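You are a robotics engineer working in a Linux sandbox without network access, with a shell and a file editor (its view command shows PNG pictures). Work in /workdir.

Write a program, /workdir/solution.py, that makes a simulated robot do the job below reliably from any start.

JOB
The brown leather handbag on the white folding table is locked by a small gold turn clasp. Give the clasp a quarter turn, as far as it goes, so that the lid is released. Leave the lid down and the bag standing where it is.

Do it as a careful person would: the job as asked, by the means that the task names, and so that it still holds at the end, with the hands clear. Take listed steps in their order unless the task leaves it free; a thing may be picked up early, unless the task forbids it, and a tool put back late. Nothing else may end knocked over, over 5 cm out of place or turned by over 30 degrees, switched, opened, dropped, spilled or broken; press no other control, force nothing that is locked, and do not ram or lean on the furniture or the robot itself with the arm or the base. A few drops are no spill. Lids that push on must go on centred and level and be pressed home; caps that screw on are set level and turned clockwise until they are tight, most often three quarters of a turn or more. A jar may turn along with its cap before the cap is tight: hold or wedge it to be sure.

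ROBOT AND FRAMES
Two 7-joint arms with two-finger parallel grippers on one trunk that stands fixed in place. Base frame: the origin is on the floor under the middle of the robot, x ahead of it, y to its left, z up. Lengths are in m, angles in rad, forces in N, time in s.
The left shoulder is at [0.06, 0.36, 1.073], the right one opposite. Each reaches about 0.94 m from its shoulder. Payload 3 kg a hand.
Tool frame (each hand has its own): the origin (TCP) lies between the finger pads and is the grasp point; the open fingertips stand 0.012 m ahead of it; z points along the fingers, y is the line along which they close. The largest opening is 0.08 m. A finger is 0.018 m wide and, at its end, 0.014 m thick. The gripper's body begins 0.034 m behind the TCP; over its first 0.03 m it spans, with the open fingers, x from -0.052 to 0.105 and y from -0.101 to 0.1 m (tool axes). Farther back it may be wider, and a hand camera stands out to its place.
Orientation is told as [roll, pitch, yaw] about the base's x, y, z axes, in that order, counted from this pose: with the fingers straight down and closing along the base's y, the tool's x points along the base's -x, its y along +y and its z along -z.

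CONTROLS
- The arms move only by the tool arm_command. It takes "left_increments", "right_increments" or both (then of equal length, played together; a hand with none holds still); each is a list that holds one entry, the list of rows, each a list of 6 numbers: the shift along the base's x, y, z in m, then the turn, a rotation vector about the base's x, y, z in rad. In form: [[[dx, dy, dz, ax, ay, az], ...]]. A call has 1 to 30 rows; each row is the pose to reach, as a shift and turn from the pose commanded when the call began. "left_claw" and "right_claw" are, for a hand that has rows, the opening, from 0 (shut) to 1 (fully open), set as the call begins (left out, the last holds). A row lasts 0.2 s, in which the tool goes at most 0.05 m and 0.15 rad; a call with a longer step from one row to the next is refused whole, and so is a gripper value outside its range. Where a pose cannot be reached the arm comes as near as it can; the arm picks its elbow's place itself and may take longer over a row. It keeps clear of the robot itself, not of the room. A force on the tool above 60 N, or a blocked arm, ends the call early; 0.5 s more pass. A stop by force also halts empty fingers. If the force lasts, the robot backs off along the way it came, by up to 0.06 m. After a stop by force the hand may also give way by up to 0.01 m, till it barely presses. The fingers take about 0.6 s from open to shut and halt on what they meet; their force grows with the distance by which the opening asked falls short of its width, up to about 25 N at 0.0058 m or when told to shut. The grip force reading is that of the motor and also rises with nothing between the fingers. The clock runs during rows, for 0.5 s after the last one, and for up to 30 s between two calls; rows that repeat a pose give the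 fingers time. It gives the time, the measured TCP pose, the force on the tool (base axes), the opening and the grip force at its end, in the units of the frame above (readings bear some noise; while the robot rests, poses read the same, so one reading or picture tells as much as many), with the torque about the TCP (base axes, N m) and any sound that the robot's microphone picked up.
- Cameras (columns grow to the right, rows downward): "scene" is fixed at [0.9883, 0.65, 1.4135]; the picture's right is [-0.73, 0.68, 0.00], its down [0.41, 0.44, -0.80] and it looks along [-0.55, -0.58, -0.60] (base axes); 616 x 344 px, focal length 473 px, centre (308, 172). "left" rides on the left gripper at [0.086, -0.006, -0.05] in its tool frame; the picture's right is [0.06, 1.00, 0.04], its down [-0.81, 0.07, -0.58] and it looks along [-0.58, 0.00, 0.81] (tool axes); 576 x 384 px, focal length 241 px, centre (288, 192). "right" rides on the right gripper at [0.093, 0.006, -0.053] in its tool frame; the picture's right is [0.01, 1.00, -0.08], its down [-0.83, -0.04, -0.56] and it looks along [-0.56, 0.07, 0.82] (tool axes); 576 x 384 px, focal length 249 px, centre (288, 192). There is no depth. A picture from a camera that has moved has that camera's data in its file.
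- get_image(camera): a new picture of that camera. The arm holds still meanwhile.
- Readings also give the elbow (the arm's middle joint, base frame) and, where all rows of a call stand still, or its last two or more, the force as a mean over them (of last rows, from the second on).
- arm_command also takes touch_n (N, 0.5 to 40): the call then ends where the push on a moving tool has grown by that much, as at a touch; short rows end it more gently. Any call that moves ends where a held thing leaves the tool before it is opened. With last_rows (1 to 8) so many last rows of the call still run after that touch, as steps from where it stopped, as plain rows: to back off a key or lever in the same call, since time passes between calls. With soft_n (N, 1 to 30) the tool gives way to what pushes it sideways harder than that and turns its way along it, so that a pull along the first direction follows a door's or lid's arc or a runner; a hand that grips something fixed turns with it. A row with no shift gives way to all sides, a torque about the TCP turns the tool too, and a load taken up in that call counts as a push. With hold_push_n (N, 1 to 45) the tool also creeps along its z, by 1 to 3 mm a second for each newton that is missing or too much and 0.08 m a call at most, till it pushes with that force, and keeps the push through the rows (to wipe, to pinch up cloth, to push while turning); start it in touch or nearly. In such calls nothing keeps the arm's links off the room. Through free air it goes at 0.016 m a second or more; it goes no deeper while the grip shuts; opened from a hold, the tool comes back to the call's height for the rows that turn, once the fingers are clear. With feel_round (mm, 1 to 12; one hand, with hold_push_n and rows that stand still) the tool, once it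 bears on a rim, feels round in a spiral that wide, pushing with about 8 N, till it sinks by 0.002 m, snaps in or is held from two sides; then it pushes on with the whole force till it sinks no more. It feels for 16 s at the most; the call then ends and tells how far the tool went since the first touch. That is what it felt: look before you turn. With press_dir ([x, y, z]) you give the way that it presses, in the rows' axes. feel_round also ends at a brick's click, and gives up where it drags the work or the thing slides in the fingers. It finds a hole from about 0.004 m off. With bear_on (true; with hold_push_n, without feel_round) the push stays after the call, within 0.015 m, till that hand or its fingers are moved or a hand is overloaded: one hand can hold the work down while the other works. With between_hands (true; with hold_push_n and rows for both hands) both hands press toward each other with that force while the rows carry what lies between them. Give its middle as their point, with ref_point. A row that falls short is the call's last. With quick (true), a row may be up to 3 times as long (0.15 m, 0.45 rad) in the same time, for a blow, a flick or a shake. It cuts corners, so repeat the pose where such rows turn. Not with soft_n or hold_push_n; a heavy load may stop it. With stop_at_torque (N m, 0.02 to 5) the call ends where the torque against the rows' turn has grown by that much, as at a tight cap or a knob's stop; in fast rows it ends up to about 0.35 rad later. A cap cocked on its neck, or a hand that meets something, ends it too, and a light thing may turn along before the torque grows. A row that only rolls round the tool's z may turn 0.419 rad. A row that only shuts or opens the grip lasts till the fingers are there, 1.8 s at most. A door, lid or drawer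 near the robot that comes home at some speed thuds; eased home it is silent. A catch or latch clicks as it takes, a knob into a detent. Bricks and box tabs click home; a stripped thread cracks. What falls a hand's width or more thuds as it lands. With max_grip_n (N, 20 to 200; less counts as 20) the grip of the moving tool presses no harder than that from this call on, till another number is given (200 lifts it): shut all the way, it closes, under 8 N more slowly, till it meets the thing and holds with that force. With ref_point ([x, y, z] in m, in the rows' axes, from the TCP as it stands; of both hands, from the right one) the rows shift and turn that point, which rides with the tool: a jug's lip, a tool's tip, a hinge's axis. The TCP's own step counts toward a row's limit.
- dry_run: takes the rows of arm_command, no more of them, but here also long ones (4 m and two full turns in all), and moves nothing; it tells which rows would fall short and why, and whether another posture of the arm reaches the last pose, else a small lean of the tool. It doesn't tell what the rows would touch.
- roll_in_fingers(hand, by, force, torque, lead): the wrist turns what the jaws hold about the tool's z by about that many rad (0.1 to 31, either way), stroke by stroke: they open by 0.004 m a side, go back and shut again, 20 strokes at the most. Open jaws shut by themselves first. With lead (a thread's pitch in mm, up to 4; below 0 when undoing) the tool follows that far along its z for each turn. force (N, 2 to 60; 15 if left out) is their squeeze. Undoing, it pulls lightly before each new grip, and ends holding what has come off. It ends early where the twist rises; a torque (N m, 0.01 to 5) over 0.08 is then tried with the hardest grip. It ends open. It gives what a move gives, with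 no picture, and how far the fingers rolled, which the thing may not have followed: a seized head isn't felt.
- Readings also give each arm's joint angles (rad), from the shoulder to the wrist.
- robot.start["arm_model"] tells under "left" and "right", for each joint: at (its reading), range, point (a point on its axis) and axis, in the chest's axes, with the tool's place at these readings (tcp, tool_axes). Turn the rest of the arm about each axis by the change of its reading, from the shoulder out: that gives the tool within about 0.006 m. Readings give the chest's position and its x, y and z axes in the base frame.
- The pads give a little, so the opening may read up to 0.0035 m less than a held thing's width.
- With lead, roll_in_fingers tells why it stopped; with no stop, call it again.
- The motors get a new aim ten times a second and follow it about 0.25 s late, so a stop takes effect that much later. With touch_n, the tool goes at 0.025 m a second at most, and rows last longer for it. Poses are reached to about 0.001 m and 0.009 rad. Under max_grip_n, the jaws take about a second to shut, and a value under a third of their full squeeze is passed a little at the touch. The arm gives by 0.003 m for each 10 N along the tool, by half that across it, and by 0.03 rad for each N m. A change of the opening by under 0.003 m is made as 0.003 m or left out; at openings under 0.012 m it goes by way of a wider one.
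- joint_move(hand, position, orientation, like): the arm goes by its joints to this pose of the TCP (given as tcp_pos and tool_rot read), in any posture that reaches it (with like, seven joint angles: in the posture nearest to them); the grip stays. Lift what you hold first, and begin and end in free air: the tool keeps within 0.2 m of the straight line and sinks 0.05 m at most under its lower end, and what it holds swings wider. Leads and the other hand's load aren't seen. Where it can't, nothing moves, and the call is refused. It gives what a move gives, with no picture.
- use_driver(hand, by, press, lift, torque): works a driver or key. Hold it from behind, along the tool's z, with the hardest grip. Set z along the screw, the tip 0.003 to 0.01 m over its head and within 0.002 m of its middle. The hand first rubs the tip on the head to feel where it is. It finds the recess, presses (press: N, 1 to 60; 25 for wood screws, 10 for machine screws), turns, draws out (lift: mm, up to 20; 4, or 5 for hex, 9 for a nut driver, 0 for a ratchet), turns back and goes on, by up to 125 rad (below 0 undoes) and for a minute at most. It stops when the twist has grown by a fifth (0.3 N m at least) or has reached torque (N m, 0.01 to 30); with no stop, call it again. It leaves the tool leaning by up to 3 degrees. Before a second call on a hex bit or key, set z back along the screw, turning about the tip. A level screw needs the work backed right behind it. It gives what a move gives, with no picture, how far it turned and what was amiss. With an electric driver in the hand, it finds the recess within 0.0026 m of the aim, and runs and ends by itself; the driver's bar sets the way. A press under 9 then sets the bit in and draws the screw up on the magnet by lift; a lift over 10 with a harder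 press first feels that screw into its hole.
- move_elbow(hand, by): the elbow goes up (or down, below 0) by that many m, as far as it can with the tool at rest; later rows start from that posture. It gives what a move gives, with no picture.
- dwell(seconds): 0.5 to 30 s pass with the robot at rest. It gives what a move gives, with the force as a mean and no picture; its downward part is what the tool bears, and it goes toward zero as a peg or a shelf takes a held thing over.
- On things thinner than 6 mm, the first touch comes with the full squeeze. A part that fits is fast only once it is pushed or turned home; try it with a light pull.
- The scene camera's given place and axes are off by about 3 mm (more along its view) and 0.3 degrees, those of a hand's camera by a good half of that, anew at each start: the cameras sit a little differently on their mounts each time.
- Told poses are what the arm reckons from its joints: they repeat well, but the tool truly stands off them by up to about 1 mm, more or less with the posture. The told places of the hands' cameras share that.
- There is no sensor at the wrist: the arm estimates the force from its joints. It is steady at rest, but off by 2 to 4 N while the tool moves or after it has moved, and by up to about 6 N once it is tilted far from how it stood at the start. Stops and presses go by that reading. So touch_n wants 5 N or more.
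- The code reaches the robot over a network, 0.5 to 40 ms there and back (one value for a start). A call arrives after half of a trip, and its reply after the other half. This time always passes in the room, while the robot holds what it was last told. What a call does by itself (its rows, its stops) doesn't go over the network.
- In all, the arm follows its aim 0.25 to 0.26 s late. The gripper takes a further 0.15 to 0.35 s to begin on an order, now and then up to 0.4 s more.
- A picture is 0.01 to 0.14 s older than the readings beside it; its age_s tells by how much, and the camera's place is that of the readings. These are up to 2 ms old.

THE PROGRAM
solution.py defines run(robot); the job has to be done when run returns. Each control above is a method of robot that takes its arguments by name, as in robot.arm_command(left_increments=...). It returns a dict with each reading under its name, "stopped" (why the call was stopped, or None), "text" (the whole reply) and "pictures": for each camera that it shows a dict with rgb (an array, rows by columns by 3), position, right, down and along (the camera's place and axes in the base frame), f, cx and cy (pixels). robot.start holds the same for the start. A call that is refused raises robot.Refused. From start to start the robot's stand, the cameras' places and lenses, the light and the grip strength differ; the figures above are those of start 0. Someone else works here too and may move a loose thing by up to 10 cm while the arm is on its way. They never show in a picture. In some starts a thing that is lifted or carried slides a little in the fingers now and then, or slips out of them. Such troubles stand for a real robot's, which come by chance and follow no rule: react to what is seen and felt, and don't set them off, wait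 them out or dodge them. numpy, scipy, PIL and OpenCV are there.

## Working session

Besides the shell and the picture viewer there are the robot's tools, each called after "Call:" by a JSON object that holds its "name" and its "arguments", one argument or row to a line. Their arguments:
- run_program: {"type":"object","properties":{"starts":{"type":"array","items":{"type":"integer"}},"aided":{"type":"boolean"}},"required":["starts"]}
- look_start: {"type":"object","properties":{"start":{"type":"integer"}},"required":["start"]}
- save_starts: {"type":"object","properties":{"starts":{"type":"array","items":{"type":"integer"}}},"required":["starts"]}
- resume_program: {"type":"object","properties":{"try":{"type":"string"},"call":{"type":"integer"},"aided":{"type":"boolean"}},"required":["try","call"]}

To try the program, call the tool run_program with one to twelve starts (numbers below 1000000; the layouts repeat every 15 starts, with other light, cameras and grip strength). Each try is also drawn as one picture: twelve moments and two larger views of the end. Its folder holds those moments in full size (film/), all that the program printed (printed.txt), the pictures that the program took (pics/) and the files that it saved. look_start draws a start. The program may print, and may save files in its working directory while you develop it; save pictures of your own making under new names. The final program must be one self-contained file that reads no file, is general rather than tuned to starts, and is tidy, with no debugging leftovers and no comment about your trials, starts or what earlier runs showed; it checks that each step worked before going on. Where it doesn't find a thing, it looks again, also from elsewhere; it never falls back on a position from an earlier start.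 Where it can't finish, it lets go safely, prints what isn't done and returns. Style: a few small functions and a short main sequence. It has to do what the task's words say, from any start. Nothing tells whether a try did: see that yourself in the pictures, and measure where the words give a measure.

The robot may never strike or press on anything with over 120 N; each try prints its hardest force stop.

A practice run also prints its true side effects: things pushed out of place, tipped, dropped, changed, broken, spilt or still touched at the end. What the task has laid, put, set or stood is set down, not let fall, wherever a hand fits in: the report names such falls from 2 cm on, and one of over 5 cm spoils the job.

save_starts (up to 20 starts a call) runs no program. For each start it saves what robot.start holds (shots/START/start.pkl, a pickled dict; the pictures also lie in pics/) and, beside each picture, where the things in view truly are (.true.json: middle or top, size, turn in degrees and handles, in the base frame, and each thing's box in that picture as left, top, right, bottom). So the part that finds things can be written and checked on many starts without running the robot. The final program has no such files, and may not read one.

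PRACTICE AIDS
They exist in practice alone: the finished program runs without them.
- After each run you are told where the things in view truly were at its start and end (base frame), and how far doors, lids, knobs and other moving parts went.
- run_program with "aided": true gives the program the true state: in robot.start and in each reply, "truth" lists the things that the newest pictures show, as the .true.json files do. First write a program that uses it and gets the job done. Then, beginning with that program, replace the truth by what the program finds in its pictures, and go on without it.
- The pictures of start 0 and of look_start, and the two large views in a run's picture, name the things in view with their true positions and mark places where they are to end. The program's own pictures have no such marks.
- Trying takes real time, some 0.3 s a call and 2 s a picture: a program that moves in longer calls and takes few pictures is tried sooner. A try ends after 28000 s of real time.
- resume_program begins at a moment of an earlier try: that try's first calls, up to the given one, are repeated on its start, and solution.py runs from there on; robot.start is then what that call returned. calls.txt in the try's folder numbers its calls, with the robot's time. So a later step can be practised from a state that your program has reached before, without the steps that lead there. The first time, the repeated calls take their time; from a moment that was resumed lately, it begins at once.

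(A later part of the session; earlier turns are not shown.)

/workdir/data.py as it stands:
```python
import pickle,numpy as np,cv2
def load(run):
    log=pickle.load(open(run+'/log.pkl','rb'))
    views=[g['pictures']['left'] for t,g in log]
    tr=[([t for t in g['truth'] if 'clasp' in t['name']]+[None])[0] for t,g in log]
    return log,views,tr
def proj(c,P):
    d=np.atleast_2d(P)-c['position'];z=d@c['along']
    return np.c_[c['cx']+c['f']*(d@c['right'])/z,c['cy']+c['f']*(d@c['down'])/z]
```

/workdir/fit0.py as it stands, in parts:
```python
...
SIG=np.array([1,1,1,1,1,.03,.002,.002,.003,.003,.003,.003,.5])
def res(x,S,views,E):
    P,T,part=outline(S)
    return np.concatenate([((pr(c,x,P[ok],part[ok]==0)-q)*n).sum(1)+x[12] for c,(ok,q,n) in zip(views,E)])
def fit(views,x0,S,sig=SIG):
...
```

```bash
cd /workdir; for s in 4 8 12 14 28; do echo $s; grep -E 'grip|turn|open' runs/006_start$s/out.txt | sed -E 's/\[0\.[0-9]+, 0\.[0-9]+, 0\.[0-9]+\]\)\].*\]//' | cut -c1-190; done; for s in 4 6 8 10 11 12 14 16 24 28; do grep -E '^(jm|mv)' runs/006_start$s/out.txt | sed -E 's/.*\)\] //' | awk -F, '{printf "%s/%s ", $2,$5}'; echo; done
cat > t4.py <<'E'
import fit0
from fit0 import *
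import sys
def start(s):
    log,v,tr=load(f'runs/006_start{s}');t=tr[3]
    a=np.array(t['axis'])
    piv=np.mean([np.mean([np.array(t['pivot']),np.array(t['centre'])+.0053*a-[0,0,.0076],np.array(t['handles'][0])+.007*a-[0,0,.004]],axis=0) for t in tr[:8]],axis=0)
    return v,np.r_[piv,np.arctan2(a[1],a[0]),np.zeros(9)]
off=float(sys.argv[1]);bl=float(sys.argv[2])
def gold(rgb):
    f=rgb.astype(np.float32);r,g,b=f.transpose(2,0,1)
    return cv2.GaussianBlur((g-0.5*r-0.5*b)/(f.mean(2)+off)*(55+off)/67,(0,0),bl)
fit0.gold=gold
S=np.load('S.npy');D=[start(s) for s in [4,6,8,10,11,12,14,16,24,28]]
for it in range(2):
    F=[fit(v[2:8],x0,S) for v,x0 in D]
    def f(p):
        Sx=p[:10];X=p[10:].reshape(-1,13)
        return np.concatenate([np.r_[res(x,Sx,v[2:8],E),(x-x0)/np.r_[.002,1,.002,1,1,.01,SIG[6:]]] for (v,x0),(_,E,_,_),x in zip(D,F,X)])
    S=least_squares(f,np.r_[S,np.ravel([a[0] for a in F])],x_scale='jac',max_nfev=4,loss='soft_l1',f_scale=.5).x[:10]
print(off,S)
for sub in [[2,3,4,5,6,7],[1,2,3,4,5,6,7],[2,3,4,5],[2,3,4,6],[2,3,4,5,6]]:
    F=[fit([v[i] for i in sub],x0,S) for v,x0 in D]
    e=np.array([(f[0]-x0)[:6]*[1e3,1e3,1e3,57,57,100] for f,(v,x0) in zip(F,D)])
    print(sub,'mean',e.mean(0),'sd',e.std(0),e[:,0],np.mean([f[2] for f in F]).round(2))
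E
OMP_NUM_THREADS=1 python3 t4.py 12 0.7 > o1 & OMP_NUM_THREADS=1 python3 t4.py 60 0.7 > o2; wait; cat o1 o2
```

```text
4
grip 25.9 [0.7991, 0.2772, 0.879] roll -0.0 F [-3.4, 1.0, -2.9] T [-0.16, -0.2, 0.22] w 0.0097 None [(0.0,  
turn 31.4 [0.799, 0.2775, 0.8791] roll 85.6 F [-3.7, -0.5, -3.8] T [-0.24, -0.38, -0.28] w 0.0097 None [(85.3,  
turn 32.5 [0.799, 0.2775, 0.879] roll 87.1 F [-2.9, -0.7, -3.4] T [-0.31, -0.22, -0.13] w 0.0097 None [(86.8,  
turn 33.6 [0.799, 0.2775, 0.8791] roll 88.5 F [-3.7, -0.1, -4.4] T [-0.36, -0.48, 0.05] w 0.0097 None [(88.2,  
turn 34.8 [0.799, 0.2775, 0.879] roll 89.8 F [-4.0, -0.1, -4.6] T [-0.34, -0.28, 0.12] w 0.0097 None [(89.6,  
turn 35.9 [0.799, 0.2775, 0.8791] roll 90.5 F [-4.1, 0.0, -4.1] T [-0.76, -0.34, 0.01] w 0.0097 None [(90.0,  
turn 37.0 [0.799, 0.2774, 0.8791] roll 91.8 F [-3.4, 0.1, -4.6] T [-0.94, -0.38, 0.02] w 0.0101 None [(90.0,  
turn 38.1 [0.799, 0.2773, 0.8791] roll 93.2 F [-3.5, -1.1, -4.2] T [-0.98, -0.36, 0.11] w 0.0106 None [(90.0,  
open 39.6 [0.799, 0.2773, 0.879] roll 94.3 F [-4.1, -0.9, -4.0] T [-0.22, -0.38, 0.15] w 0.0175 None [(90.0,  
8
grip 26.6 [0.81, 0.2809, 0.8781] roll 0.0 F [0.2, -3.9, -0.8] T [-0.63, -0.61, 0.25] w 0.0095 None [(0.0,  
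turn 32.6 [0.8098, 0.281, 0.8776] roll 85.8 F [0.9, -2.0, -1.2] T [-0.61, -0.59, 0.41] w 0.0095 None [(85.7,  
turn 33.7 [0.8101, 0.281, 0.878] roll 87.1 F [0.8, -1.1, -1.9] T [-0.77, -0.6, 0.25] w 0.0095 None [(87.0,  
turn 34.8 [0.8103, 0.281, 0.8781] roll 88.7 F [0.0, -2.0, -1.4] T [-0.71, -0.59, 0.21] w 0.0095 None [(88.6,  
turn 35.9 [0.8104, 0.281, 0.8783] roll 90.1 F [0.4, -1.0, -0.9] T [-0.97, -0.5, 0.17] w 0.0095 None [(90.0,  
turn 37.1 [0.8105, 0.2808, 0.8785] roll 90.6 F [0.2, -1.1, -1.5] T [-1.14, -0.75, 0.27] w 0.0095 None [(90.0,  
turn 38.2 [0.8094, 0.2809, 0.8779] roll 91.4 F [-0.4, -2.3, -0.7] T [-1.42, -0.66, 0.23] w 0.0098 None [(90.0,  
turn 39.3 [0.8095, 0.2806, 0.8783] roll 92.8 F [0.7, -2.1, -0.9] T [-1.42, -0.47, 0.3] w 0.0101 None [(90.0,  
open 41.4 [0.8098, 0.2808, 0.8778] roll 94.4 F [2.2, -1.3, -0.3] T [-0.54, -0.4, 0.34] w 0.0171 None [(90.0,  
12
grip 27.9 [0.8151, 0.2967, 0.8861] roll 0.0 F [4.8, -0.7, 3.0] T [-0.03, 0.63, 0.08] w 0.0097 None [(-0.0,  
turn 33.0 [0.8152, 0.2968, 0.8863] roll 85.8 F [5.1, 1.5, 2.8] T [-0.12, 0.54, -0.13] w 0.0097 None [(85.6,  
turn 34.2 [0.8152, 0.2968, 0.8863] roll 87.0 F [4.6, 0.7, 3.1] T [-0.1, 0.5, -0.01] w 0.0097 None [(86.7,  
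turn 35.3 [0.8152, 0.2968, 0.8863] roll 88.3 F [5.4, -0.2, 3.0] T [-0.05, 0.72, 0.12] w 0.0097 None [(88.0,  
turn 36.5 [0.8152, 0.2968, 0.8863] roll 90.1 F [5.1, 0.1, 3.5] T [-0.08, 0.72, 0.09] w 0.0097 None [(89.8,  
turn 37.6 [0.8152, 0.2968, 0.8863] roll 90.6 F [4.9, 0.6, 3.7] T [-0.52, 0.69, -0.08] w 0.0097 None [(90.0,  
turn 38.7 [0.8152, 0.2968, 0.8863] roll 91.4 F [5.6, 1.1, 3.8] T [-0.89, 0.6, -0.15] w 0.0097 None [(90.0,  
turn 39.9 [0.8152, 0.2967, 0.8863] roll 92.8 F [4.6, 2.3, 3.1] T [-0.72, 0.57, -0.2] w 0.0101 None [(90.0,  
open 41.2 [0.8152, 0.2967, 0.8863] roll 94.4 F [3.2, 1.3, 2.7] T [-0.03, 0.52, -0.16] w 0.0173 None [(90.0,  
14
grip 27.2 [0.8352, 0.2175, 0.8784] roll -0.0 F [-0.1, 1.3, -2.7] T [-0.04, -0.64, -0.22] w 0.0096 None [(0.0,  
turn 32.4 [0.8352, 0.2178, 0.8792] roll 86.0 F [1.5, 3.4, -0.5] T [0.02, 0.0, -0.44] w 0.0094 None [(85.8,  
turn 33.5 [0.8352, 0.2178, 0.8792] roll 87.3 F [-0.2, 5.2, -0.5] T [-0.03, -0.04, -0.33] w 0.0094 None [(87.1,  
turn 34.6 [0.8352, 0.2178, 0.8792] roll 88.5 F [-0.4, 6.1, -1.7] T [-0.2, -0.36, -0.74] w 0.0096 None [(88.4,  
turn 35.8 [0.8352, 0.2178, 0.8792] roll 90.2 F [1.5, 3.0, -0.8] T [-0.27, -0.01, -0.35] w 0.0094 None [(90.0,  
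turn 37.0 [0.8352, 0.2177, 0.8792] roll 90.6 F [-3.0, 3.7, -0.1] T [-0.72, -0.25, -0.7] w 0.0096 None [(90.0,  
turn 38.1 [0.8352, 0.2177, 0.8792] roll 91.1 F [0.9, 2.0, -0.2] T [-1.05, 0.01, -0.01] w 0.0096 None [(90.0,  
turn 39.2 [0.8352, 0.2176, 0.8792] roll 92.1 F [0.9, 1.0, -1.1] T [-1.2, -0.12, -0.05] w 0.0098 None [(90.0,  
open 40.7 [0.8352, 0.2176, 0.8792] roll 94.6 F [0.6, 1.0, -0.4] T [0.06, -0.17, -0.15] w 0.0178 None [(90.0,  
28
grip 27.4 [0.7545, 0.3182, 0.878] roll 0.2 F [-1.1, -1.0, -4.5] T [0.29, -0.85, -0.24] w 0.0095 None [(-0.0,  
turn 32.6 [0.7545, 0.3192, 0.8792] roll 86.1 F [1.0, 3.0, -0.6] T [0.23, -0.72, -0.27] w 0.0095 None [(85.8,  
turn 33.7 [0.7545, 0.3192, 0.8792] roll 87.4 F [0.5, 2.9, 0.0] T [0.25, -0.65, -0.18] w 0.0095 None [(87.0,  
turn 34.8 [0.7545, 0.3192, 0.8793] roll 88.7 F [0.9, 3.7, 0.7] T [0.31, -0.67, -0.21] w 0.0095 None [(88.3,  
turn 35.9 [0.7545, 0.3192, 0.8793] roll 90.2 F [1.5, 2.9, 0.2] T [0.46, -0.58, -0.14] w 0.0095 None [(89.8,  
turn 37.0 [0.7546, 0.3191, 0.8793] roll 90.8 F [1.6, 3.2, -0.3] T [0.06, -0.71, -0.18] w 0.0095 None [(90.0,  
turn 38.1 [0.7546, 0.319, 0.8793] roll 91.8 F [0.9, 3.6, -0.6] T [-0.49, -0.75, -0.3] w 0.0099 None [(90.0,  
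turn 39.2 [0.7546, 0.3189, 0.8793] roll 92.9 F [0.6, 3.3, -0.5] T [-0.49, -0.7, -0.29] w 0.01 None [(90.0,  
open 40.8 [0.7544, 0.3183, 0.8779] roll 94.7 F [1.4, 0.1, -2.8] T [0.27, -0.84, -0.25] w 0.0172 None [(90.0,  
 -0.183/ -2.695  0.394/ -2.859  0.661/ -2.857  0.705/ -2.81  0.803/ -1.963  0.518/ -2.452  0.646/ -2.845  0.721/ -2.813  0.785/ -2.817 
 -0.185/ -2.691  0.463/ -2.855  0.738/ -2.855  0.801/ -2.791  0.885/ -1.93  0.618/ -2.318  0.721/ -2.847  0.806/ -2.808  0.887/ -2.791 
 -0.183/ -2.695  0.429/ -2.864  0.696/ -2.857  0.763/ -2.808  0.824/ -1.958  0.553/ -2.466  0.686/ -2.843  0.803/ -2.796  0.859/ -2.787 
 -0.185/ -2.691  0.497/ -2.861  0.77/ -2.838  0.902/ -2.784  0.892/ -1.861  0.618/ -2.436  0.611/ -2.859  0.782/ -2.861  0.85/ -2.861 
 -0.185/ -2.69  0.447/ -2.859  0.717/ -2.852  0.852/ -2.782  0.838/ -1.887  0.552/ -2.505  0.578/ -2.859  0.737/ -2.859  0.799/ -2.859 
 -0.185/ -2.697  0.485/ -2.861  0.761/ -2.833  0.934/ -2.777  0.867/ -1.848  0.557/ -2.604  0.578/ -2.857  0.763/ -2.864  0.824/ -2.862 
 -0.185/ -2.695  0.508/ -2.855  0.777/ -2.854  0.885/ -2.789  0.904/ -1.895  0.641/ -2.395  0.846/ -2.779  1.089/ -2.7  1.138/ -2.686 
 -0.185/ -2.697  0.456/ -2.852  0.733/ -2.857  0.798/ -2.798  0.881/ -1.932  0.621/ -2.288  0.714/ -2.852  0.805/ -2.803  0.871/ -2.801 
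 -0.185/ -2.697  0.291/ -2.859  0.571/ -2.855  0.63/ -2.826  0.682/ -1.95  0.37/ -2.669  0.396/ -2.862  0.588/ -2.857  0.661/ -2.862 
 -0.188/ -2.7  0.342/ -2.861  0.618/ -2.861  0.698/ -2.815  0.728/ -1.939  0.408/ -2.697  0.518/ -2.852  0.641/ -2.861  0.695/ -2.862 
12.0 [-10.03   4.64 -15.72  28.34   6.29  12.09  19.68  37.63   9.72  10.68]
[2, 3, 4, 5, 6, 7] mean [ 0.04 -0.06  0.57  0.36 -0.15  0.14] sd [0.31 0.52 0.28 0.17 0.2  0.66] [ 0.27 -0.29 -0.31  0.18  0.06 -0.18 -0.4   0.05  0.38  0.58] 0.42
[1, 2, 3, 4, 5, 6, 7] mean [ 0.04 -0.06  0.56  0.37 -0.16  0.2 ] sd [0.31 0.51 0.28 0.19 0.19 0.6 ] [ 0.22 -0.38 -0.22  0.08  0.09 -0.18 -0.4   0.14  0.4   0.61] 0.42
[2, 3, 4, 5] mean [ 0.03 -0.1   0.55  0.22 -0.24  0.82] sd [0.34 0.5  0.34 0.2  0.26 1.2 ] [ 0.57 -0.4  -0.33  0.1   0.12 -0.13 -0.51  0.38  0.29  0.19] 0.39
[2, 3, 4, 6] mean [-0.11 -0.12  0.6   0.19 -0.16  0.56] sd [0.35 0.53 0.28 0.31 0.3  1.3 ] [ 0.4  -0.46 -0.44  0.03 -0.   -0.45 -0.67  0.02  0.11  0.35] 0.4
[2, 3, 4, 5, 6] mean [-0.05 -0.09  0.57  0.13 -0.19  0.7 ] sd [0.32 0.54 0.28 0.26 0.22 1.18] [ 0.35 -0.32 -0.4   0.06 -0.03 -0.32 -0.55  0.03  0.28  0.42] 0.42
60.0 [-10.03   4.56 -15.59  28.29   6.31  12.    19.8   37.61   9.74  10.59]
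[2, 3, 4, 5, 6, 7] mean [ 0.03 -0.07  0.5   0.33 -0.07  0.15] sd [0.29 0.53 0.27 0.19 0.18 0.63] [ 0.24 -0.33 -0.23  0.19  0.05 -0.21 -0.38  0.06  0.33  0.54] 0.41
[1, 2, 3, 4, 5, 6, 7] mean [ 0.02 -0.08  0.49  0.33 -0.07  0.21] sd [0.3  0.52 0.28 0.2  0.19 0.6 ] [ 0.18 -0.41 -0.16  0.1   0.07 -0.24 -0.39  0.13  0.38  0.56] 0.41
[2, 3, 4, 5] mean [ 0.01 -0.11  0.49  0.18 -0.13  0.73] sd [0.33 0.51 0.34 0.21 0.18 1.15] [ 0.47 -0.45 -0.31  0.11  0.13 -0.19 -0.52  0.37  0.27  0.18] 0.37
[2, 3, 4, 6] mean [-0.11 -0.13  0.53  0.15 -0.1   0.48] sd [0.34 0.53 0.28 0.32 0.3  1.3 ] [ 0.36 -0.46 -0.36  0.06 -0.01 -0.51 -0.64  0.04  0.08  0.34] 0.39
[2, 3, 4, 5, 6] mean [-0.05 -0.11  0.5   0.11 -0.11  0.64] sd [0.3  0.54 0.27 0.28 0.23 1.24] [ 0.3  -0.35 -0.32  0.1  -0.03 -0.38 -0.52  0.03  0.25  0.36] 0.4
```

```bash
cd /workdir; cp solution.py aided.py; cat > solution.py <<'E'
"""Gives the handbag's gold turn clasp a quarter turn with the left hand.

The hand's camera finds the clasp and measures it from several sides. The fingertips then pinch
the front of its bar, clear of the lid's pin, and roll it clockwise about its post to the stop.
"""
import cv2
import numpy as np
from scipy.ndimage import gaussian_filter1d, map_coordinates, percentile_filter
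from scipy.optimize import least_squares
from scipy.spatial.transform import Rotation

# An estimate is a vector: the clasp's pivot, the heading of its axis, how far it is turned, its
# relative size, the errors of the camera's mount, and the pixels by which blur widens the gold.
PIVOT, YAW, ANGLE, SIZE, CAM_SHIFT, CAM_TILT, BLUR = slice(0, 3), 3, 4, 5, slice(6, 9), slice(9, 12), 12
SPREAD_ONE_VIEW = np.array([0.1] * 3 + [0.03, 1, 1e-5] + [1e-6] * 6 + [0.3])
SPREAD_MANY_VIEWS = np.array([0.1] * 3 + [1, 1, 0.03, 0.002, 0.002] + [0.003] * 4 + [0.5])

# The clasp's parts in mm from its pivot (x into the bag, z up): front, back, half width, bottom, top.
BAR = (-10.0, -4.0, 4.6, -15.6, 28.3)
HOOK = (-10.0, 3.0, 4.6, 22.3, 28.3)
PIN = (0.0, 6.3, 4.0, 16.0, 21.0)
PLATE = (6.3, 6.3, 12.0, 19.8, 37.6)
DISC_FRONT, DISC_RADIUS = 9.7, 10.6

FINGERS_DOWN = np.diag([-1.0, 1.0, -1.0])
LEVEL_RPY = [0.0, np.pi / 2, np.pi]  # fingers ahead, camera on top
LEVEL = Rotation.from_euler("xyz", LEVEL_RPY).as_matrix() @ FINGERS_DOWN
WRIST_HIGH = np.array([0.75, 0.95, -0.63, 1.7, -2.72, 0.84, 0.24])  # keeps the arm over the furniture

# Places counted from a shoulder.
RAISED = {"left": (0.46, -0.03, 0.08), "right": (0.42, 0.08, 0.08)}
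LOOKOUTS = [(0.52, -0.14, 0.03), (0.42, -0.10, 0.02), (0.52, -0.28, 0.05), (0.58, -0.02, 0.08)]

# Stances before the clasp: stand-off (m), offset along the tool's x (m), roll and swing (rad).
NEARING = [(0.17, 0.04, 0.0, 0.0), (0.07, -0.01, 0.0, 0.0)]
SIDE_VIEWS = [(0.07, -0.01, 1.2, 0.0), (0.08, -0.01, 0.0, 0.6), (0.07, -0.01, -1.2, 0.0), (0.05, 0.0, 0.0, 0.0)]
READY_STANDOFF, PINCH_STANDOFF = 0.05, 0.0177

FULL_OPENING = 0.08
BAR_WIDTHS = (0.006, 0.014)
QUARTER_TURN = np.pi / 2
OPEN_WITHIN = np.radians(2.5)
STOP_TORQUE = 0.35
ATTEMPTS = 5


class Trouble(Exception):
    """A step didn't work."""


class OutOfReach(Trouble):
    """The arm's present posture doesn't reach a pose."""


# ---------------------------------------------------------------- the clasp's shape

def corners(front, back, half, bottom, top):
    return np.array([[x, y, z] for x in (front, back)
                     for y, z in ((-half, bottom), (half, bottom), (half, top), (-half, top))])


def outline(face, spacing=2.0):
    """Points round a flat face, each with the outline's direction there."""
    samples = []
    for a, b in zip(face, np.roll(face, -1, axis=0)):
        length = np.linalg.norm(b - a)
        for t in np.linspace(0, 1, max(int(length / spacing), 1) + 2)[1:-1]:
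            samples.append(np.r_[a + t * (b - a), (b - a) / length])
    return np.array(samples)


DISC = np.array([[DISC_FRONT, DISC_RADIUS * np.cos(t), DISC_RADIUS * np.sin(t)]
                 for t in np.linspace(0, 2 * np.pi, 30, endpoint=False)])
# Each entry: a part's points, and whether it turns.
FACES = [(corners(*BAR)[:4], True), (corners(*PLATE)[:4], False), (DISC, False)]
SOLIDS = [(corners(*BAR), True), (corners(*HOOK), True), (corners(*PIN), False)] + FACES[1:]
EDGE_POINTS, EDGE_WAYS = np.hsplit(np.vstack([outline(face) for face, _ in FACES]), 2)
EDGE_TURNS = np.concatenate([[turns] * len(outline(face)) for face, turns in FACES])


def project(view, clasp, points, turns):
    """The pixels at which points of the clasp appear."""
    turned = Rotation.from_euler("x", clasp[ANGLE]).apply(points)
    points = np.where(np.reshape(turns, (-1, 1)), turned, points) * clasp[SIZE] / 1000
    points = Rotation.from_euler("z", clasp[YAW]).apply(points) + clasp[PIVOT]
    seen = (points - view["position"]) @ view["axes"] - clasp[CAM_SHIFT]
    seen = Rotation.from_rotvec(clasp[CAM_TILT]).apply(seen)
    return view["f"] * seen[:, :2] / seen[:, 2:] + view["centre"]


def hulls(view, clasp, parts):
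    return [cv2.convexHull(project(view, clasp, *part).astype(np.float32)) for part in parts]


# ---------------------------------------------------------------- seeing

def make_view(picture):
    """A picture with its camera's axes and a map that is high on gold and low on brown leather."""
    rgb = np.asarray(picture["rgb"], np.float32)
    gold = rgb @ np.float32([-0.75, 1.7, -0.95]) / (rgb.mean(axis=2) + 60)
    return {"rgb": cv2.GaussianBlur(rgb, (0, 0), 1.0), "gold": cv2.GaussianBlur(gold, (0, 0), 0.7),
            "position": np.array(picture["position"]), "f": picture["f"],
            "axes": np.column_stack([picture[axis] for axis in ("right", "down", "along")]),
            "centre": np.array([picture["cx"], picture["cy"]]) - 0.5}


def gold_on_leather(view):
    """Rough estimates, one for each gold patch that has brown leather round it."""
    gold = view["gold"]
    ground = cv2.resize(percentile_filter(gold[::4, ::4], 30, size=15), gold.shape[::-1])
    patches = cv2.morphologyEx(np.uint8(gold - ground > 0.17), cv2.MORPH_OPEN, np.ones((2, 2)))
    patches = cv2.morphologyEx(patches, cv2.MORPH_CLOSE, np.ones((3, 1)))
    brown = view["rgb"][..., 0] > 1.25 * view["rgb"][..., 1]
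    count, labels, stats, middles = cv2.connectedComponentsWithStats(patches)
    for i in range(1, count):
        area = stats[i, cv2.CC_STAT_AREA]
        if not 40 < area < 4000:
            continue
        patch = np.uint8(labels == i)
        ring = cv2.dilate(patch, np.ones((19, 19))) > cv2.dilate(patch, np.ones((5, 5)))
        if brown[ring].mean() > 0.7:
            ray = view["axes"] @ np.r_[(middles[i] - view["centre"]) / view["f"], 1]
            depth = 0.029 * view["f"] / np.sqrt(area)
            yield np.r_[view["position"] + depth * ray - [0, 0, 0.012], 0, 0, 1, np.zeros(6), 0.4]


def variants(view, clasp, angles):
    """The estimate moved nearer and farther along its line of sight, at each of these angles."""
    for factor in np.geomspace(0.7, 1.4, 15):
        for angle in angles:
            other = clasp.copy()
            other[PIVOT] = view["position"] + factor * (clasp[PIVOT] - view["position"])
            other[ANGLE] = angle
            yield other


def match(view, clasp, slack=25):
    """Slides the clasp's silhouette over the picture; gives the best likeness and its estimate."""
    shapes = hulls(view, clasp, FACES + SOLIDS[1:3])
    x, y, w, h = cv2.boundingRect(np.vstack(shapes))
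    rim = max(w, h) // 4
    origin, size = np.array([x, y]) - rim, np.array([w, h]) + 2 * rim
    template = np.zeros(size[::-1] * 4, np.float32)
    for shape in shapes:
        cv2.fillConvexPoly(template, np.int32((shape - origin + 0.5) * 4), 1.0)
    template = cv2.resize(template, None, fx=0.25, fy=0.25, interpolation=cv2.INTER_AREA)
    window = cv2.getRectSubPix(view["gold"], (size + 2 * slack).tolist(), (origin + (size - 1) / 2).tolist())
    scores = cv2.matchTemplate(window, cv2.GaussianBlur(template, (0, 0), 1.0), cv2.TM_CCOEFF_NORMED)
    _, likeness, _, place = cv2.minMaxLoc(scores)
    depth = (clasp[PIVOT] - view["position"]) @ view["axes"][:, 2]
    moved = clasp.copy()
    moved[PIVOT] += view["axes"][:, :2] @ (np.array(place) - slack) * depth / view["f"]
    return likeness, moved


def best_match(view, guesses):
    """The estimate that suits the picture best, or None if none looks like the clasp."""
    likeness, clasp = max((match(view, guess) for guess in guesses), key=lambda m: m[0], default=(0, None))
    return clasp if likeness > 0.72 else None


def outside(shapes, pixels):
    return np.array([all(cv2.pointPolygonTest(shape, pixel, True) < -1.5 for shape in shapes)
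                     for pixel in pixels.tolist()])


def find_edges(view, clasp, reach):
    """Where the gold ends near the outline's free points: their indices, pixels and normals."""
    pixels = project(view, clasp, EDGE_POINTS, EDGE_TURNS)
    ways = project(view, clasp, EDGE_POINTS + EDGE_WAYS, EDGE_TURNS) - pixels
    normals = ways[:, ::-1] * [1, -1] / np.linalg.norm(ways, axis=1, keepdims=True)
    solids = hulls(view, clasp, SOLIDS)
    unhidden = EDGE_TURNS | outside(solids[:2], pixels - normals)
    free = np.flatnonzero(unhidden & outside(solids, pixels + 2 * normals))
    steps = np.arange(-reach - 2, reach + 2.05, 0.1)
    lines = pixels[free, None] + steps[:, None] * normals[free, None]
    profiles = map_coordinates(view["gold"], [lines[..., 1], lines[..., 0]], order=1, mode="nearest")
    steepest = gaussian_filter1d(profiles, 6, order=1, axis=1)[:, 20:-20].argmin(axis=1) + 20
    return free, lines[np.arange(len(free)), steepest], normals[free]


def misses(view, clasp, edges):
    """How far the outline lies from the edges found, in pixels."""
    free, pixels, normals = edges
    expected = project(view, clasp, EDGE_POINTS, EDGE_TURNS)[free]
    return np.sum((expected - pixels) * normals, axis=1) + clasp[BLUR]


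def fit(views, seeds, spread, reaches):
    """Fits one estimate to the edges in all the views, beginning with each view's own seed."""
    clasp = prior = seeds[-1]

    def cost(trial):
        off = np.concatenate([misses(view, trial, found) for view, found in zip(views, edges)])
        return np.r_[np.sign(off) * np.sqrt(0.5 * np.log1p(2 * off ** 2)), (trial - prior) / spread]

    for reach in reaches:
        edges = [find_edges(view, seed, reach) for view, seed in zip(views, seeds)]
        clasp = least_squares(cost, clasp, x_scale=np.minimum(spread, 0.01), max_nfev=30).x
        seeds = [clasp] * len(views)
    return clasp


def agrees(view, clasp, pixels):
    """Whether most of the outline lies within so many pixels of the picture's edges."""
    return np.mean(np.abs(misses(view, clasp, find_edges(view, clasp, pixels + 4))) < pixels) > 0.75


def follow(view, clasp):
    """The estimate renewed from one picture in which the clasp should be near its last place."""
    seed = best_match(view, variants(view, clasp, np.linspace(0, QUARTER_TURN, 9)))
    if seed is None:
        raise Trouble("the clasp isn't where it was last seen")
    return fit([view], [seed], SPREAD_ONE_VIEW, (5, 3, 2))


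# ---------------------------------------------------------------- moving

def ramp(change, max_turn=0.14):
    """Rows that make a shift and turn evenly and then rest."""
    count = int(max(np.linalg.norm(change[:3]) / 0.025, np.linalg.norm(change[3:]) / max_turn)) + 1
    count = min(count, 28)
    return [[(change * min(row + 1, count) / count).tolist() for row in range(count + 2)]]


class Hand:
    """The left hand, with the robot's newest readings."""

    def __init__(self, robot):
        self.robot = robot
        self.side = 1  # -1 mirrors the arm's posture
        self.read(robot.start)

    def read(self, reply):
        self.readings = reply
        self.position = np.array(reply["left_tcp_pos"])
        self.axes = Rotation.from_euler("xyz", reply["left_tool_rot"]).as_matrix() @ FINGERS_DOWN
        self.width = reply["left_gripper_width"]
        self.roll = np.arctan2(-self.axes[2, 1], self.axes[2, 0])
        self.resistance = -np.dot(reply["left_torque"], self.axes[:, 2])
        if reply["stopped"]:
            raise Trouble(reply["stopped"])

    def shoulder(self, arm="left"):
        return np.add(self.readings["chest position"], self.robot.start["arm_model"][arm]["point"][0])

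    def look(self):
        return make_view(self.robot.get_image(camera="left")["pictures"]["left"])

    def step(self, shift=(0, 0, 0), turn=(0, 0, 0), max_turn=0.14, **options):
        self.read(self.robot.arm_command(left_increments=ramp(np.r_[shift, turn], max_turn), **options))

    def gap(self, position, axes):
        return position - self.position, Rotation.from_matrix(axes @ self.axes.T).as_rotvec()

    def face(self, clasp, standoff, offset, roll, swing, within=0.02):
        """Takes a stance before the clasp, to within so many m and ten times as many rad."""
        axes = Rotation.from_euler("xz", [roll, clasp[YAW] + self.side * swing]).as_matrix() @ LEVEL
        position = clasp[PIVOT] + axes @ [offset, 0, -standoff]
        for _ in range(3):
            self.step(*self.gap(position, axes))
            shift, turn = self.gap(position, axes)
            error = max(np.linalg.norm(shift), np.linalg.norm(turn) / 10)
            if error < within / 2 or error > 3 * within:
                break
        if error > within:
            raise OutOfReach("the arm falls short of its place before the clasp")


# ---------------------------------------------------------------- the steps

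def raise_hands(hand):
    """Lifts both hands into free air, the right one out of the left one's way."""
    rows = {f"{arm}_increments": ramp(np.r_[hand.shoulder(arm) + place - hand.readings[f"{arm}_tcp_pos"], 0, 0, 0])
            for arm, place in RAISED.items()}
    count = max(len(path) for path, in rows.values())
    rows = {name: [path + path[-1:] * (count - len(path))] for name, (path,) in rows.items()}
    hand.read(hand.robot.arm_command(left_claw=1, **rows))


def search(hand):
    """Levels the hand and looks over the table from one lookout after another."""
    lookouts = hand.shoulder() + np.multiply(LOOKOUTS, [1, hand.side, 1])
    posture = WRIST_HIGH * np.resize([hand.side, 1], 7)
    hand.read(hand.robot.joint_move(hand="left", position=lookouts[0].tolist(), orientation=LEVEL_RPY,
                                    like=posture.tolist()))
    for lookout in lookouts:
        hand.step(*hand.gap(lookout, LEVEL), left_claw=1)
        view = hand.look()
        angles = np.linspace(0, QUARTER_TURN, 4)
        clasp = best_match(view, (v for patch in gold_on_leather(view) for v in variants(view, patch, angles)))
        if clasp is not None:
            return clasp
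    raise Trouble("no gold clasp on brown leather is in sight")


def measure(hand, clasp):
    """Comes near and views the clasp from several sides, which also calibrates the camera."""
    views, seeds = [], []
    for stance in NEARING:
        hand.face(clasp, *stance)
        views.append(hand.look())
        clasp = follow(views[-1], clasp)
        seeds.append(clasp)
    for stance in SIDE_VIEWS:
        hand.face(clasp, *stance)
        views.append(hand.look())
        seeds.append(follow(views[-1], clasp))
        if np.linalg.norm(seeds[-1][PIVOT] - clasp[PIVOT]) > 0.02:
            raise Trouble("the clasp shows in another place")
    clasp = fit(views, seeds, SPREAD_MANY_VIEWS, (2, 2))
    if not all(agrees(view, clasp, 1.5) for view in views):
        raise Trouble("the views of the clasp disagree")
    return clasp


def pinch(hand, clasp):
    """Takes the bar over its post with the very tips of the fingers."""
    hand.face(clasp, READY_STANDOFF, 0, clasp[ANGLE], 0, within=0.004)
    hand.face(clasp, PINCH_STANDOFF, 0, clasp[ANGLE], 0, within=0.0016)
    if not agrees(hand.look(), clasp, 3):
        raise Trouble("the clasp isn't between the fingers")
    hand.step(left_claw=0)
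    if not BAR_WIDTHS[0] < hand.width < BAR_WIDTHS[1]:
        raise Trouble("the fingers didn't close on the bar")


def turn_to_stop(hand):
    """Rolls clockwise most of the way, then by small steps; tells whether the stop was felt."""
    axis = hand.axes[:, 2]
    hand.step(turn=axis * max(QUARTER_TURN - 0.06 - hand.roll, 0), max_turn=0.07, stop_at_torque=1.2)
    running = hand.resistance
    for _ in range(8):
        if hand.width < BAR_WIDTHS[0]:
            raise Trouble("the bar slipped out of the fingers")
        hand.step(turn=axis * 0.022)
        if hand.resistance - running > STOP_TORQUE and hand.roll > QUARTER_TURN:
            return True
    return False


def let_go(hand):
    """Parts the fingers only a little, so that they can't lift the lid, and draws straight back."""
    opening = min((max(hand.width, BAR_WIDTHS[1]) + 0.004) / FULL_OPENING, 1)
    for _ in range(3):
        hand.step(left_claw=opening)
        if hand.width > BAR_WIDTHS[1]:
            hand.step(shift=-0.05 * hand.axes[:, 2])
            hand.step(left_claw=1)
            return
    raise Trouble("the fingers don't open")


def check(hand, clasp):
    """Looks whether the bar lies level, with the lid's plate still down beside it."""
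    hand.face(clasp, *NEARING[-1])
    view = hand.look()
    now = follow(view, clasp)
    if now[ANGLE] < QUARTER_TURN - OPEN_WITHIN:
        raise Trouble(f"the clasp stands at only {np.degrees(now[ANGLE]):.0f} degrees")
    if not agrees(view, now, 2):
        raise Trouble("the clasp and the lid's plate don't look as they should")
    return now


def withdraw(hand):
    """Backs away from the bag and rises."""
    rise = max(hand.shoulder()[2] - hand.position[2], 0)
    hand.step(shift=[0, 0, rise] - 0.25 * rise * hand.axes[:, 2])


def recover(hand):
    """After a failed step: lets go if the hand is down by the bag, and gets clear."""
    try:
        if hand.position[2] < hand.shoulder()[2] - 0.08:
            let_go(hand)
            withdraw(hand)
    except (Trouble, hand.robot.Refused) as why:
        print(f"Backing off was cut short: {why}.")


def run(robot):
    hand = Hand(robot)
    for attempt in range(ATTEMPTS):
        try:
            if attempt == 0:
                raise_hands(hand)
            clasp = measure(hand, search(hand))
            pinch(hand, clasp)
            felt_stop = turn_to_stop(hand)
            let_go(hand)
            now = check(hand, clasp)
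            withdraw(hand)
        except (Trouble, robot.Refused) as why:
            print(f"Attempt {attempt + 1} given up: {why}.")
            recover(hand)
            if isinstance(why, OutOfReach):
                hand.side = -hand.side
            continue
        print(f"Done: the clasp stands at {np.degrees(now[ANGLE]):.1f} degrees, its stop was "
              f"{'felt' if felt_stop else 'not felt'}, and it has shifted by "
              f"{1000 * np.linalg.norm(now[PIVOT] - clasp[PIVOT]):.1f} mm.")
        return
    print("Not done: the clasp couldn't be confirmed as turned to its stop.")
E
cat > off.py <<'E'
import glob,time,sys
from data import load
from solution import *
import solution
np.set_printoptions(precision=2,suppress=True,linewidth=220)
sc=[]
def bm(view,guesses):
    l,c=max((match(view,g) for g in guesses),key=lambda m:m[0],default=(0,None));sc.append(l);return c if l>.72 else None
solution.best_match=bm
def share(view,clasp,px): return np.mean(np.abs(misses(view, clasp, find_edges(view, clasp, px + 4))) < px)
for run in sorted(glob.glob('runs/00[56]_*')):
    log,v,tr=load(run);t=tr[3];a=np.array(t['axis']);t0=time.time();sc.clear()
    piv=np.mean([np.mean([np.array(t['pivot']),np.array(t['centre'])+.0053*a-[0,0,.0076],np.array(t['handles'][0])+.007*a-[0,0,.004]],axis=0) for t in tr[:8]],axis=0)
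    idx,g,e=([1,2,3,4,6,7],8,12) if '006' in run else ([2,4,5,8,3,9],10,14)
    V=[make_view(p) for p in v];P=list(gold_on_leather(V[0]))
    ls=sorted([max(match(V[0],x)[0] for x in variants(V[0],p,np.linspace(0,1.57,4))) for p in P])[::-1]
    c=bm(V[0],(x for p in P for x in variants(V[0],p,np.linspace(0,1.57,4))))
    errs=[np.linalg.norm(c[:3]-piv)*1e3];seeds=[]
    for k,i in enumerate(idx):
        s=follow(V[i],c);seeds.append(s);errs.append(np.linalg.norm(s[:3]-piv)*1e3)
        if k<2:c=s
    c=fit([V[i] for i in idx],seeds,SPREAD_MANY_VIEWS,(2,2))
    now=follow(V[e],c)
    print(run[5:],np.array(ls[:3]),'ncc',np.array(sc),'err',np.round(errs).astype(int),'yaw1',np.degrees([s[3]-np.arctan2(a[1],a[0]) for s in seeds[:2]]))
    print('    ',(c[:3]-piv)*1e3,np.degrees([c[3]-np.arctan2(a[1],a[0]),c[4],now[4]]),round(c[5],3),'share',np.array([share(V[i],c,1.5) for i in idx]+[share(V[g],c,3),share(V[e],now,2)]),round(time.time()-t0,1))
E
python3 off.py
```

```text
005_start0 [0.97 0.74] ncc [0.97 0.96 0.97 0.94 0.93 0.92 0.97 0.95] err [22  4  2  2  3  2  2] yaw1 [1.04 0.66]
     [0.55 0.22 1.  ] [ 0.22 -0.04 90.23] 1.01 share [1.   1.   0.99 1.   1.   1.   1.   0.99] 2.0
005_start1 [0.97 0.75 0.75] ncc [0.97 0.96 0.97 0.93 0.91 0.9  0.97 0.96] err [19  1  1  1  3  2  1] yaw1 [1.24 0.11]
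     [1.16 0.41 0.84] [ 0.07 -0.2  89.99] 1.005 share [1.   0.97 0.97 1.   1.   0.99 1.   1.  ] 2.7
005_start13 [0.96 0.85 0.69] ncc [0.96 0.96 0.96 0.94 0.93 0.93 0.97 0.94] err [18  7  5  4  4  4  4] yaw1 [-1.88  0.17]
     [ 0.24 -1.05  0.16] [ 0.11  0.12 90.42] 1.01 share [1.   1.   0.97 1.   0.99 1.   1.   1.  ] 2.2
005_start2 [0.96 0.69 0.45] ncc [0.96 0.95 0.96 0.92 0.91 0.91 0.96 0.94] err [21  2  2  2  2  1  2] yaw1 [0.87 0.64]
     [ 0.44 -0.79  0.2 ] [ 0.38  0.01 90.5 ] 0.996 share [1. 1. 1. 1. 1. 1. 1. 1.] 1.9
005_start3 [0.96 0.67 0.43] ncc [0.96 0.96 0.96 0.93 0.91 0.9  0.97 0.94] err [24  4  4  4  4  4  4] yaw1 [-0.02 -0.14]
     [0.81 0.68 1.04] [ 0.13 -0.03 90.21] 1.011 share [1.   0.99 0.96 1.   1.   1.   1.   1.  ] 2.0
005_start5 [0.95 0.83 0.82] ncc [0.95 0.94 0.95 0.93 0.93 0.93 0.96 0.93] err [37  8  4  3  4  4  4] yaw1 [-0.67  0.15]
     [-0.64  0.32  0.47] [ 0.48 -0.09 90.65] 1.003 share [0.99 1.   0.97 0.99 1.   0.99 1.   0.99] 2.1
005_start7 [0.95 0.82 0.74] ncc [0.95 0.95 0.94 0.91 0.89 0.88 0.96 0.93] err [16  2  1  1  2  2  1] yaw1 [1.57 0.49]
     [ 0.02 -0.54 -0.71] [ 0.01 -0.03 90.06] 1.016 share [1. 1. 1. 1. 1. 1. 1. 1.] 2.1
005_start9 [0.97 0.91 0.72] ncc [0.97 0.97 0.98 0.96 0.93 0.93 0.98 0.95] err [8 3 2 2 3 3 3] yaw1 [-0.98 -0.03]
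     [0.56 0.77 1.04] [ 0.18  0.41 89.51] 1.009 share [1.   1.   0.99 1.   1.   1.   1.   1.  ] 2.0
006_start10 [0.97 0.77 0.67] ncc [0.97 0.96 0.97 0.92 0.94 0.88 0.97 0.95] err [7 2 2 2 2 3 3] yaw1 [1.25 0.16]
     [0.12 0.27 0.17] [ 0.33  0.08 92.44] 0.997 share [1.   1.   0.96 0.93 1.   0.98 1.   0.97] 2.2
006_start11 [0.98 0.78 0.39] ncc [0.98 0.96 0.97 0.93 0.94 0.88 0.97 0.95] err [13  2  2  2  2  4  2] yaw1 [1.84 0.87]
     [0.17 0.27 0.58] [ 0.57 -0.16 92.8 ] 1.003 share [1.   1.   0.96 0.96 1.   0.96 1.   0.97] 2.0
006_start12 [0.96 0.79 0.74] ncc [0.96 0.95 0.96 0.93 0.94 0.93 0.97 0.94] err [43  6  3  3  3  4  3] yaw1 [0.48 0.53]
     [-0.13 -0.09  0.62] [ 0.43  0.3  91.3 ] 0.997 share [1.   0.99 0.99 0.96 1.   1.   1.   1.  ] 2.2
006_start14 [0.98 0.67 0.38] ncc [0.98 0.96 0.97 0.94 0.93 0.87 0.97 0.95] err [16  2  1  2  1  1  1] yaw1 [1.3  0.68]
     [-0.43  0.07  0.17] [ 0.6  -0.14 90.06] 1.01 share [1.   1.   1.   0.96 0.99 1.   1.   0.97] 2.1
006_start16 [0.97 0.6 ] ncc [0.97 0.96 0.97 0.95 0.95 0.93 0.98 0.95] err [37  1  1  2  1  2  1] yaw1 [2.15 0.7 ]
     [0.24 0.57 0.87] [ 0.23  0.26 91.75] 0.994 share [1.   1.   0.97 0.94 0.99 1.   1.   0.99] 1.7
006_start24 [0.96 0.77 0.72] ncc [0.96 0.95 0.96 0.92 0.94 0.92 0.96 0.94] err [7 1 3 3 2 3 3] yaw1 [-0.94  0.17]
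     [ 0.33 -0.3   0.31] [ 0.32 -0.06 93.31] 0.997 share [1.   0.99 0.99 0.97 0.97 0.99 0.99 0.96] 1.9
006_start28 [0.95 0.83 0.71] ncc [0.95 0.96 0.97 0.93 0.94 0.9  0.97 0.94] err [15  3  2  2  2  1  2] yaw1 [-0.81  0.25]
     [ 0.6  -1.26  0.98] [ 0.21 -0.45 90.87] 0.993 share [1.   0.96 0.96 0.94 1.   0.98 1.   0.95] 2.2
006_start4 [0.96 0.81 0.7 ] ncc [0.96 0.96 0.97 0.93 0.94 0.94 0.97 0.94] err [26  9  6  5  6  6  6] yaw1 [-0.29  0.89]
     [ 0.29 -0.05  0.72] [ 0.73 -0.   90.48] 0.989 share [1.   1.   0.97 0.96 0.97 0.99 0.99 0.92] 2.0
006_start6 [0.97 0.71 0.66] ncc [0.97 0.95 0.97 0.92 0.94 0.91 0.97 0.94] err [41  8  6  4  5  5  6] yaw1 [2.84 1.17]
     [-0.43  0.31  0.24] [ 0.63 -0.14 90.34] 1.007 share [1.   1.   0.99 0.96 0.88 1.   1.   0.84] 2.0
006_start8 [0.97 0.64 0.37] ncc [0.97 0.96 0.97 0.94 0.93 0.88 0.97 0.95] err [3 2 3 3 2 2 3] yaw1 [-0.12  0.1 ]
     [-0.17 -0.66  0.29] [-0.07  0.1  92.71] 1.0 share [1.   0.97 0.96 0.93 0.99 1.   1.   0.99] 2.1
```

```bash
cd /workdir; cat > off2.py <<'E'
import glob,time,sys
from data import load
from solution import *
from PIL import Image
np.set_printoptions(precision=2,suppress=True,linewidth=220)
def share(view,clasp,px): return np.mean(np.abs(misses(view, clasp, find_edges(view, clasp, px + 4))) < px)
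def tile(view,c):
    uv=project(view,c,EDGE_POINTS,EDGE_TURNS);free,q,n=find_edges(view,c,2);o=np.round(uv.mean(0)).astype(int)-55
    im=cv2.resize(np.uint8(view['rgb'][o[1]:o[1]+110,o[0]:o[0]+110]),None,fx=4,fy=4,interpolation=cv2.INTER_CUBIC)
    for P,col in (uv[free],(0,255,255)),(q,(255,0,0)):
        for p in P: cv2.circle(im,tuple(np.round((p-o+.5)*4-.5).astype(int).tolist()),2,col,-1)
    return im
T=[]
for run in sorted(glob.glob('runs/00[56]_*')):
    log,v,tr=load(run);t=tr[3];a=np.array(t['axis']);piv=np.array(t['pivot'])
    e=12 if '006' in run else 14
    V=[make_view(p) for p in v]
    ms=sorted([max((match(V[0],x) for x in variants(V[0],p,np.linspace(0,1.57,4))),key=lambda m:m[0]) for p in gold_on_leather(V[0])],key=lambda m:-m[0])
    c=np.r_[piv,np.arctan2(a[1],a[0]),0,1,np.zeros(6),.4]
    n1,n2=follow(V[e-1],c),follow(V[e],c)
    print(run[5:],np.degrees([n1[4],n2[4],n1[3]-c[3],n2[3]-c[3]]),share(V[e-1],n1,2).round(2),round(match(V[e-1],n1)[0],2),[(round(l,2),(x[:3]-piv)) for l,x in ms[1:3]])
    if run[5:] in('006_start24','006_start8'):T+=[tile(V[e-1],n1),tile(V[e],n2)]
Image.fromarray(np.hstack(T)).save('pics/z.png')
E
python3 off2.py
```

```text
005_start0 [90.1  90.11  1.7   0.52] 0.99 0.87 [(0.74, array([ 0.83,  0.2 , -0.41]))]
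005_start1 [90.19 90.09  0.4   0.49] 1.0 0.88 [(0.75, array([-0.04,  0.28,  0.29])), (0.75, array([ 0.48, -0.31, -0.21]))]
005_start13 [90.03 90.23  1.15  0.93] 1.0 0.89 [(0.85, array([ 0.67, -0.17, -0.39])), (0.69, array([ 0.59,  0.34, -0.36]))]
005_start2 [89.95 90.38  1.23  0.17] 1.0 0.81 [(0.69, array([ 0.29, -0.02,  0.27])), (0.45, array([ 0.09, -0.02,  0.09]))]
005_start3 [89.66 90.28  0.37  0.9 ] 1.0 0.88 [(0.67, array([ 0.27, -0.03,  0.27])), (0.43, array([0.03, 0.01, 0.12]))]
005_start5 [89.71 90.36  1.48  0.57] 1.0 0.88 [(0.83, array([ 0.64, -1.13,  0.14])), (0.82, array([ 0.68, -0.17, -0.36]))]
005_start7 [89.96 89.97 -0.2  -0.39] 1.0 0.82 [(0.82, array([ 0.77, -0.4 , -0.4 ])), (0.74, array([ 0.72, -0.03, -0.51]))]
005_start9 [89.81 89.4   1.36 -0.02] 1.0 0.89 [(0.91, array([ 0.63, -0.16, -0.36])), (0.72, array([ 0.54,  0.31, -0.32]))]
006_start10 [90.15 92.5   0.49  0.17] 1.0 0.91 [(0.77, array([ 0.78,  0.23, -0.37])), (0.67, array([ 0.23, -0.06,  0.27]))]
006_start11 [89.92 92.67  1.4   0.5 ] 1.0 0.87 [(0.78, array([ 0.66,  0.12, -0.48])), (0.39, array([-0.01, -0.01,  0.13]))]
006_start12 [89.98 91.24  1.95  0.38] 1.0 0.9 [(0.79, array([ 0.8, -0.1, -0.4])), (0.74, array([ 0.5 ,  0.22, -0.33]))]
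006_start14 [89.84 89.88  0.45  0.2 ] 1.0 0.85 [(0.67, array([ 0.78,  0.17, -0.29])), (0.38, array([-0.04,  0.02,  0.17]))]
006_start16 [89.94 91.59 -0.16  0.14] 1.0 0.92 [(0.6, array([0.19, 0.  , 0.05]))]
006_start24 [90.61 93.29  0.6   0.33] 0.99 0.85 [(0.77, array([ 0.6 , -0.07, -0.36])), (0.72, array([ 0.49,  0.37, -0.29]))]
006_start28 [89.97 90.48  1.5   0.34] 0.99 0.82 [(0.83, array([ 0.59, -0.07, -0.34])), (0.71, array([ 0.57,  0.42, -0.34]))]
006_start4 [89.47 90.18  1.82  0.61] 0.97 0.91 [(0.81, array([ 0.76, -0.13, -0.39])), (0.7, array([ 0.76,  0.4 , -0.4 ]))]
006_start6 [90.01 88.75  1.96  0.4 ] 1.0 0.82 [(0.71, array([ 0.71,  0.16, -0.33])), (0.66, array([ 0.49, -0.15, -0.12]))]
006_start8 [90.26 92.7  -0.82  0.06] 1.0 0.85 [(0.64, array([ 1.26,  1.75, -0.12])), (0.37, array([ 0.02, -0.04,  0.12]))]
```

View /workdir/pics/z.png

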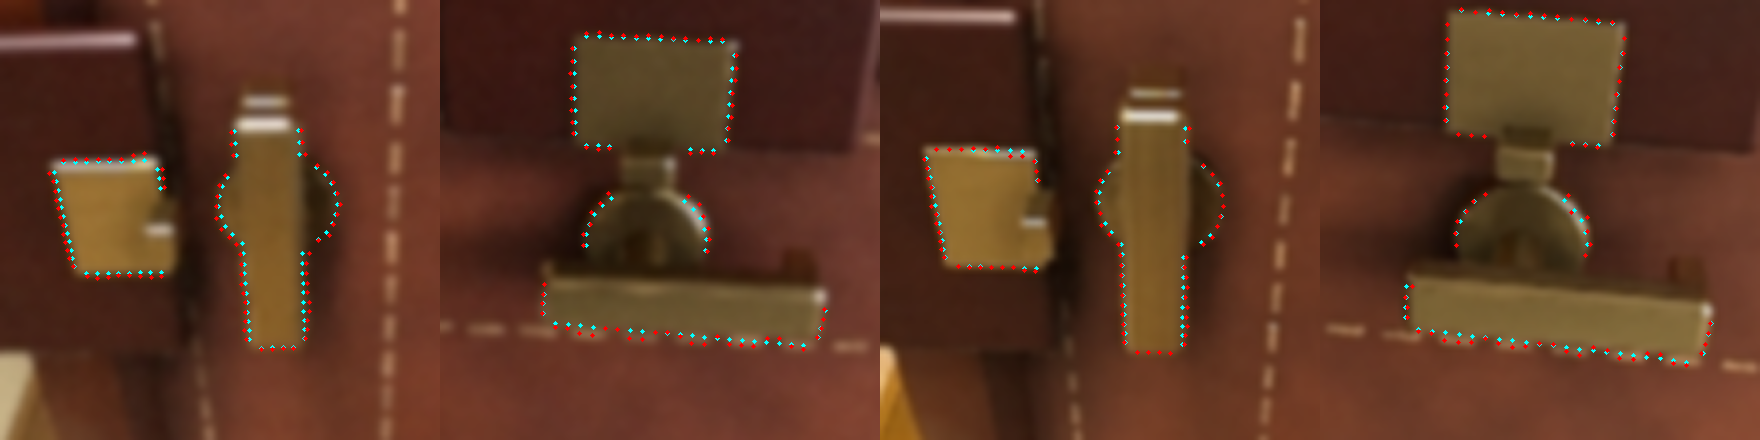

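```bash
cd /workdir; python3 - <<'E'
s=open('solution.py').read()
def rep(a,b):
    global s
    assert s.count(a)==1,a
    s=s.replace(a,b)
rep("NEARING = [(0.17, 0.04, 0.0, 0.0)","NEARING = [(0.14, 0.07, 0.0, 0.0)")
rep("READY_STANDOFF, PINCH","ALONG_OPEN_BAR = (0.07, -0.01, np.pi / 2, 0.0)\nREADY_STANDOFF, PINCH")
rep("DISC_FRONT, DISC_RADIUS = 9.7, 10.6\n","DISC_FRONT, DISC_RADIUS = 9.7, 10.6\nGOLD_AREA = 8.4e-4  # m^2, as seen from obliquely above\n")
rep('''        area = stats[i, cv2.CC_STAT_AREA]
        if not 40 < area < 4000:
''','''        depth = view["f"] * np.sqrt(GOLD_AREA / stats[i, cv2.CC_STAT_AREA])
        if not 0.15 < depth < 0.75:
''')
rep('''            depth = 0.029 * view["f"] / np.sqrt(area)
''','')
rep('one for each gold patch that has','one for each gold patch of a likely size that has')
rep("def best_match(view, guesses):","def best_match(view, guesses, least):")
rep("likeness > 0.72","likeness > least")
rep("np.linspace(0, QUARTER_TURN, 9)))","np.linspace(0, QUARTER_TURN, 9)), 0.75)")
rep('''        clasp = best_match(view, (v for patch in gold_on_leather(view) for v in variants(view, patch, angles)))
        if clasp is not None:
''','''        guesses = [guess for patch in gold_on_leather(view) for guess in variants(view, patch, angles)]
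        clasp = best_match(view, guesses, 0.86)
        if clasp is not None and np.linalg.norm(clasp[PIVOT] - hand.shoulder()) < FARTHEST:
''')
rep("FULL_OPENING = 0.08\n","FARTHEST = 1.05\nFULL_OPENING = 0.08\n")
rep("hand.face(clasp, *NEARING[-1])","hand.face(clasp, *ALONG_OPEN_BAR)")
rep("        self.read(robot.start)","        self.at_clasp = False\n        self.read(robot.start)")
rep("    hand.face(clasp, PINCH_STANDOFF","    hand.at_clasp = True\n    hand.face(clasp, PINCH_STANDOFF")
rep("            hand.step(left_claw=1)\n","            hand.at_clasp = False\n            hand.step(left_claw=1)\n")
rep('''lets go if the hand is down by the bag, and gets clear."""
    try:
        if hand.position[2] < hand.shoulder()[2] - 0.08:
            let_go(hand)
            withdraw(hand)
''','''lets go and gets clear."""
    try:
        if hand.at_clasp:
            let_go(hand)
        withdraw(hand)
''')
open('solution.py','w').write(s)
E
```

```text
(no output)
```

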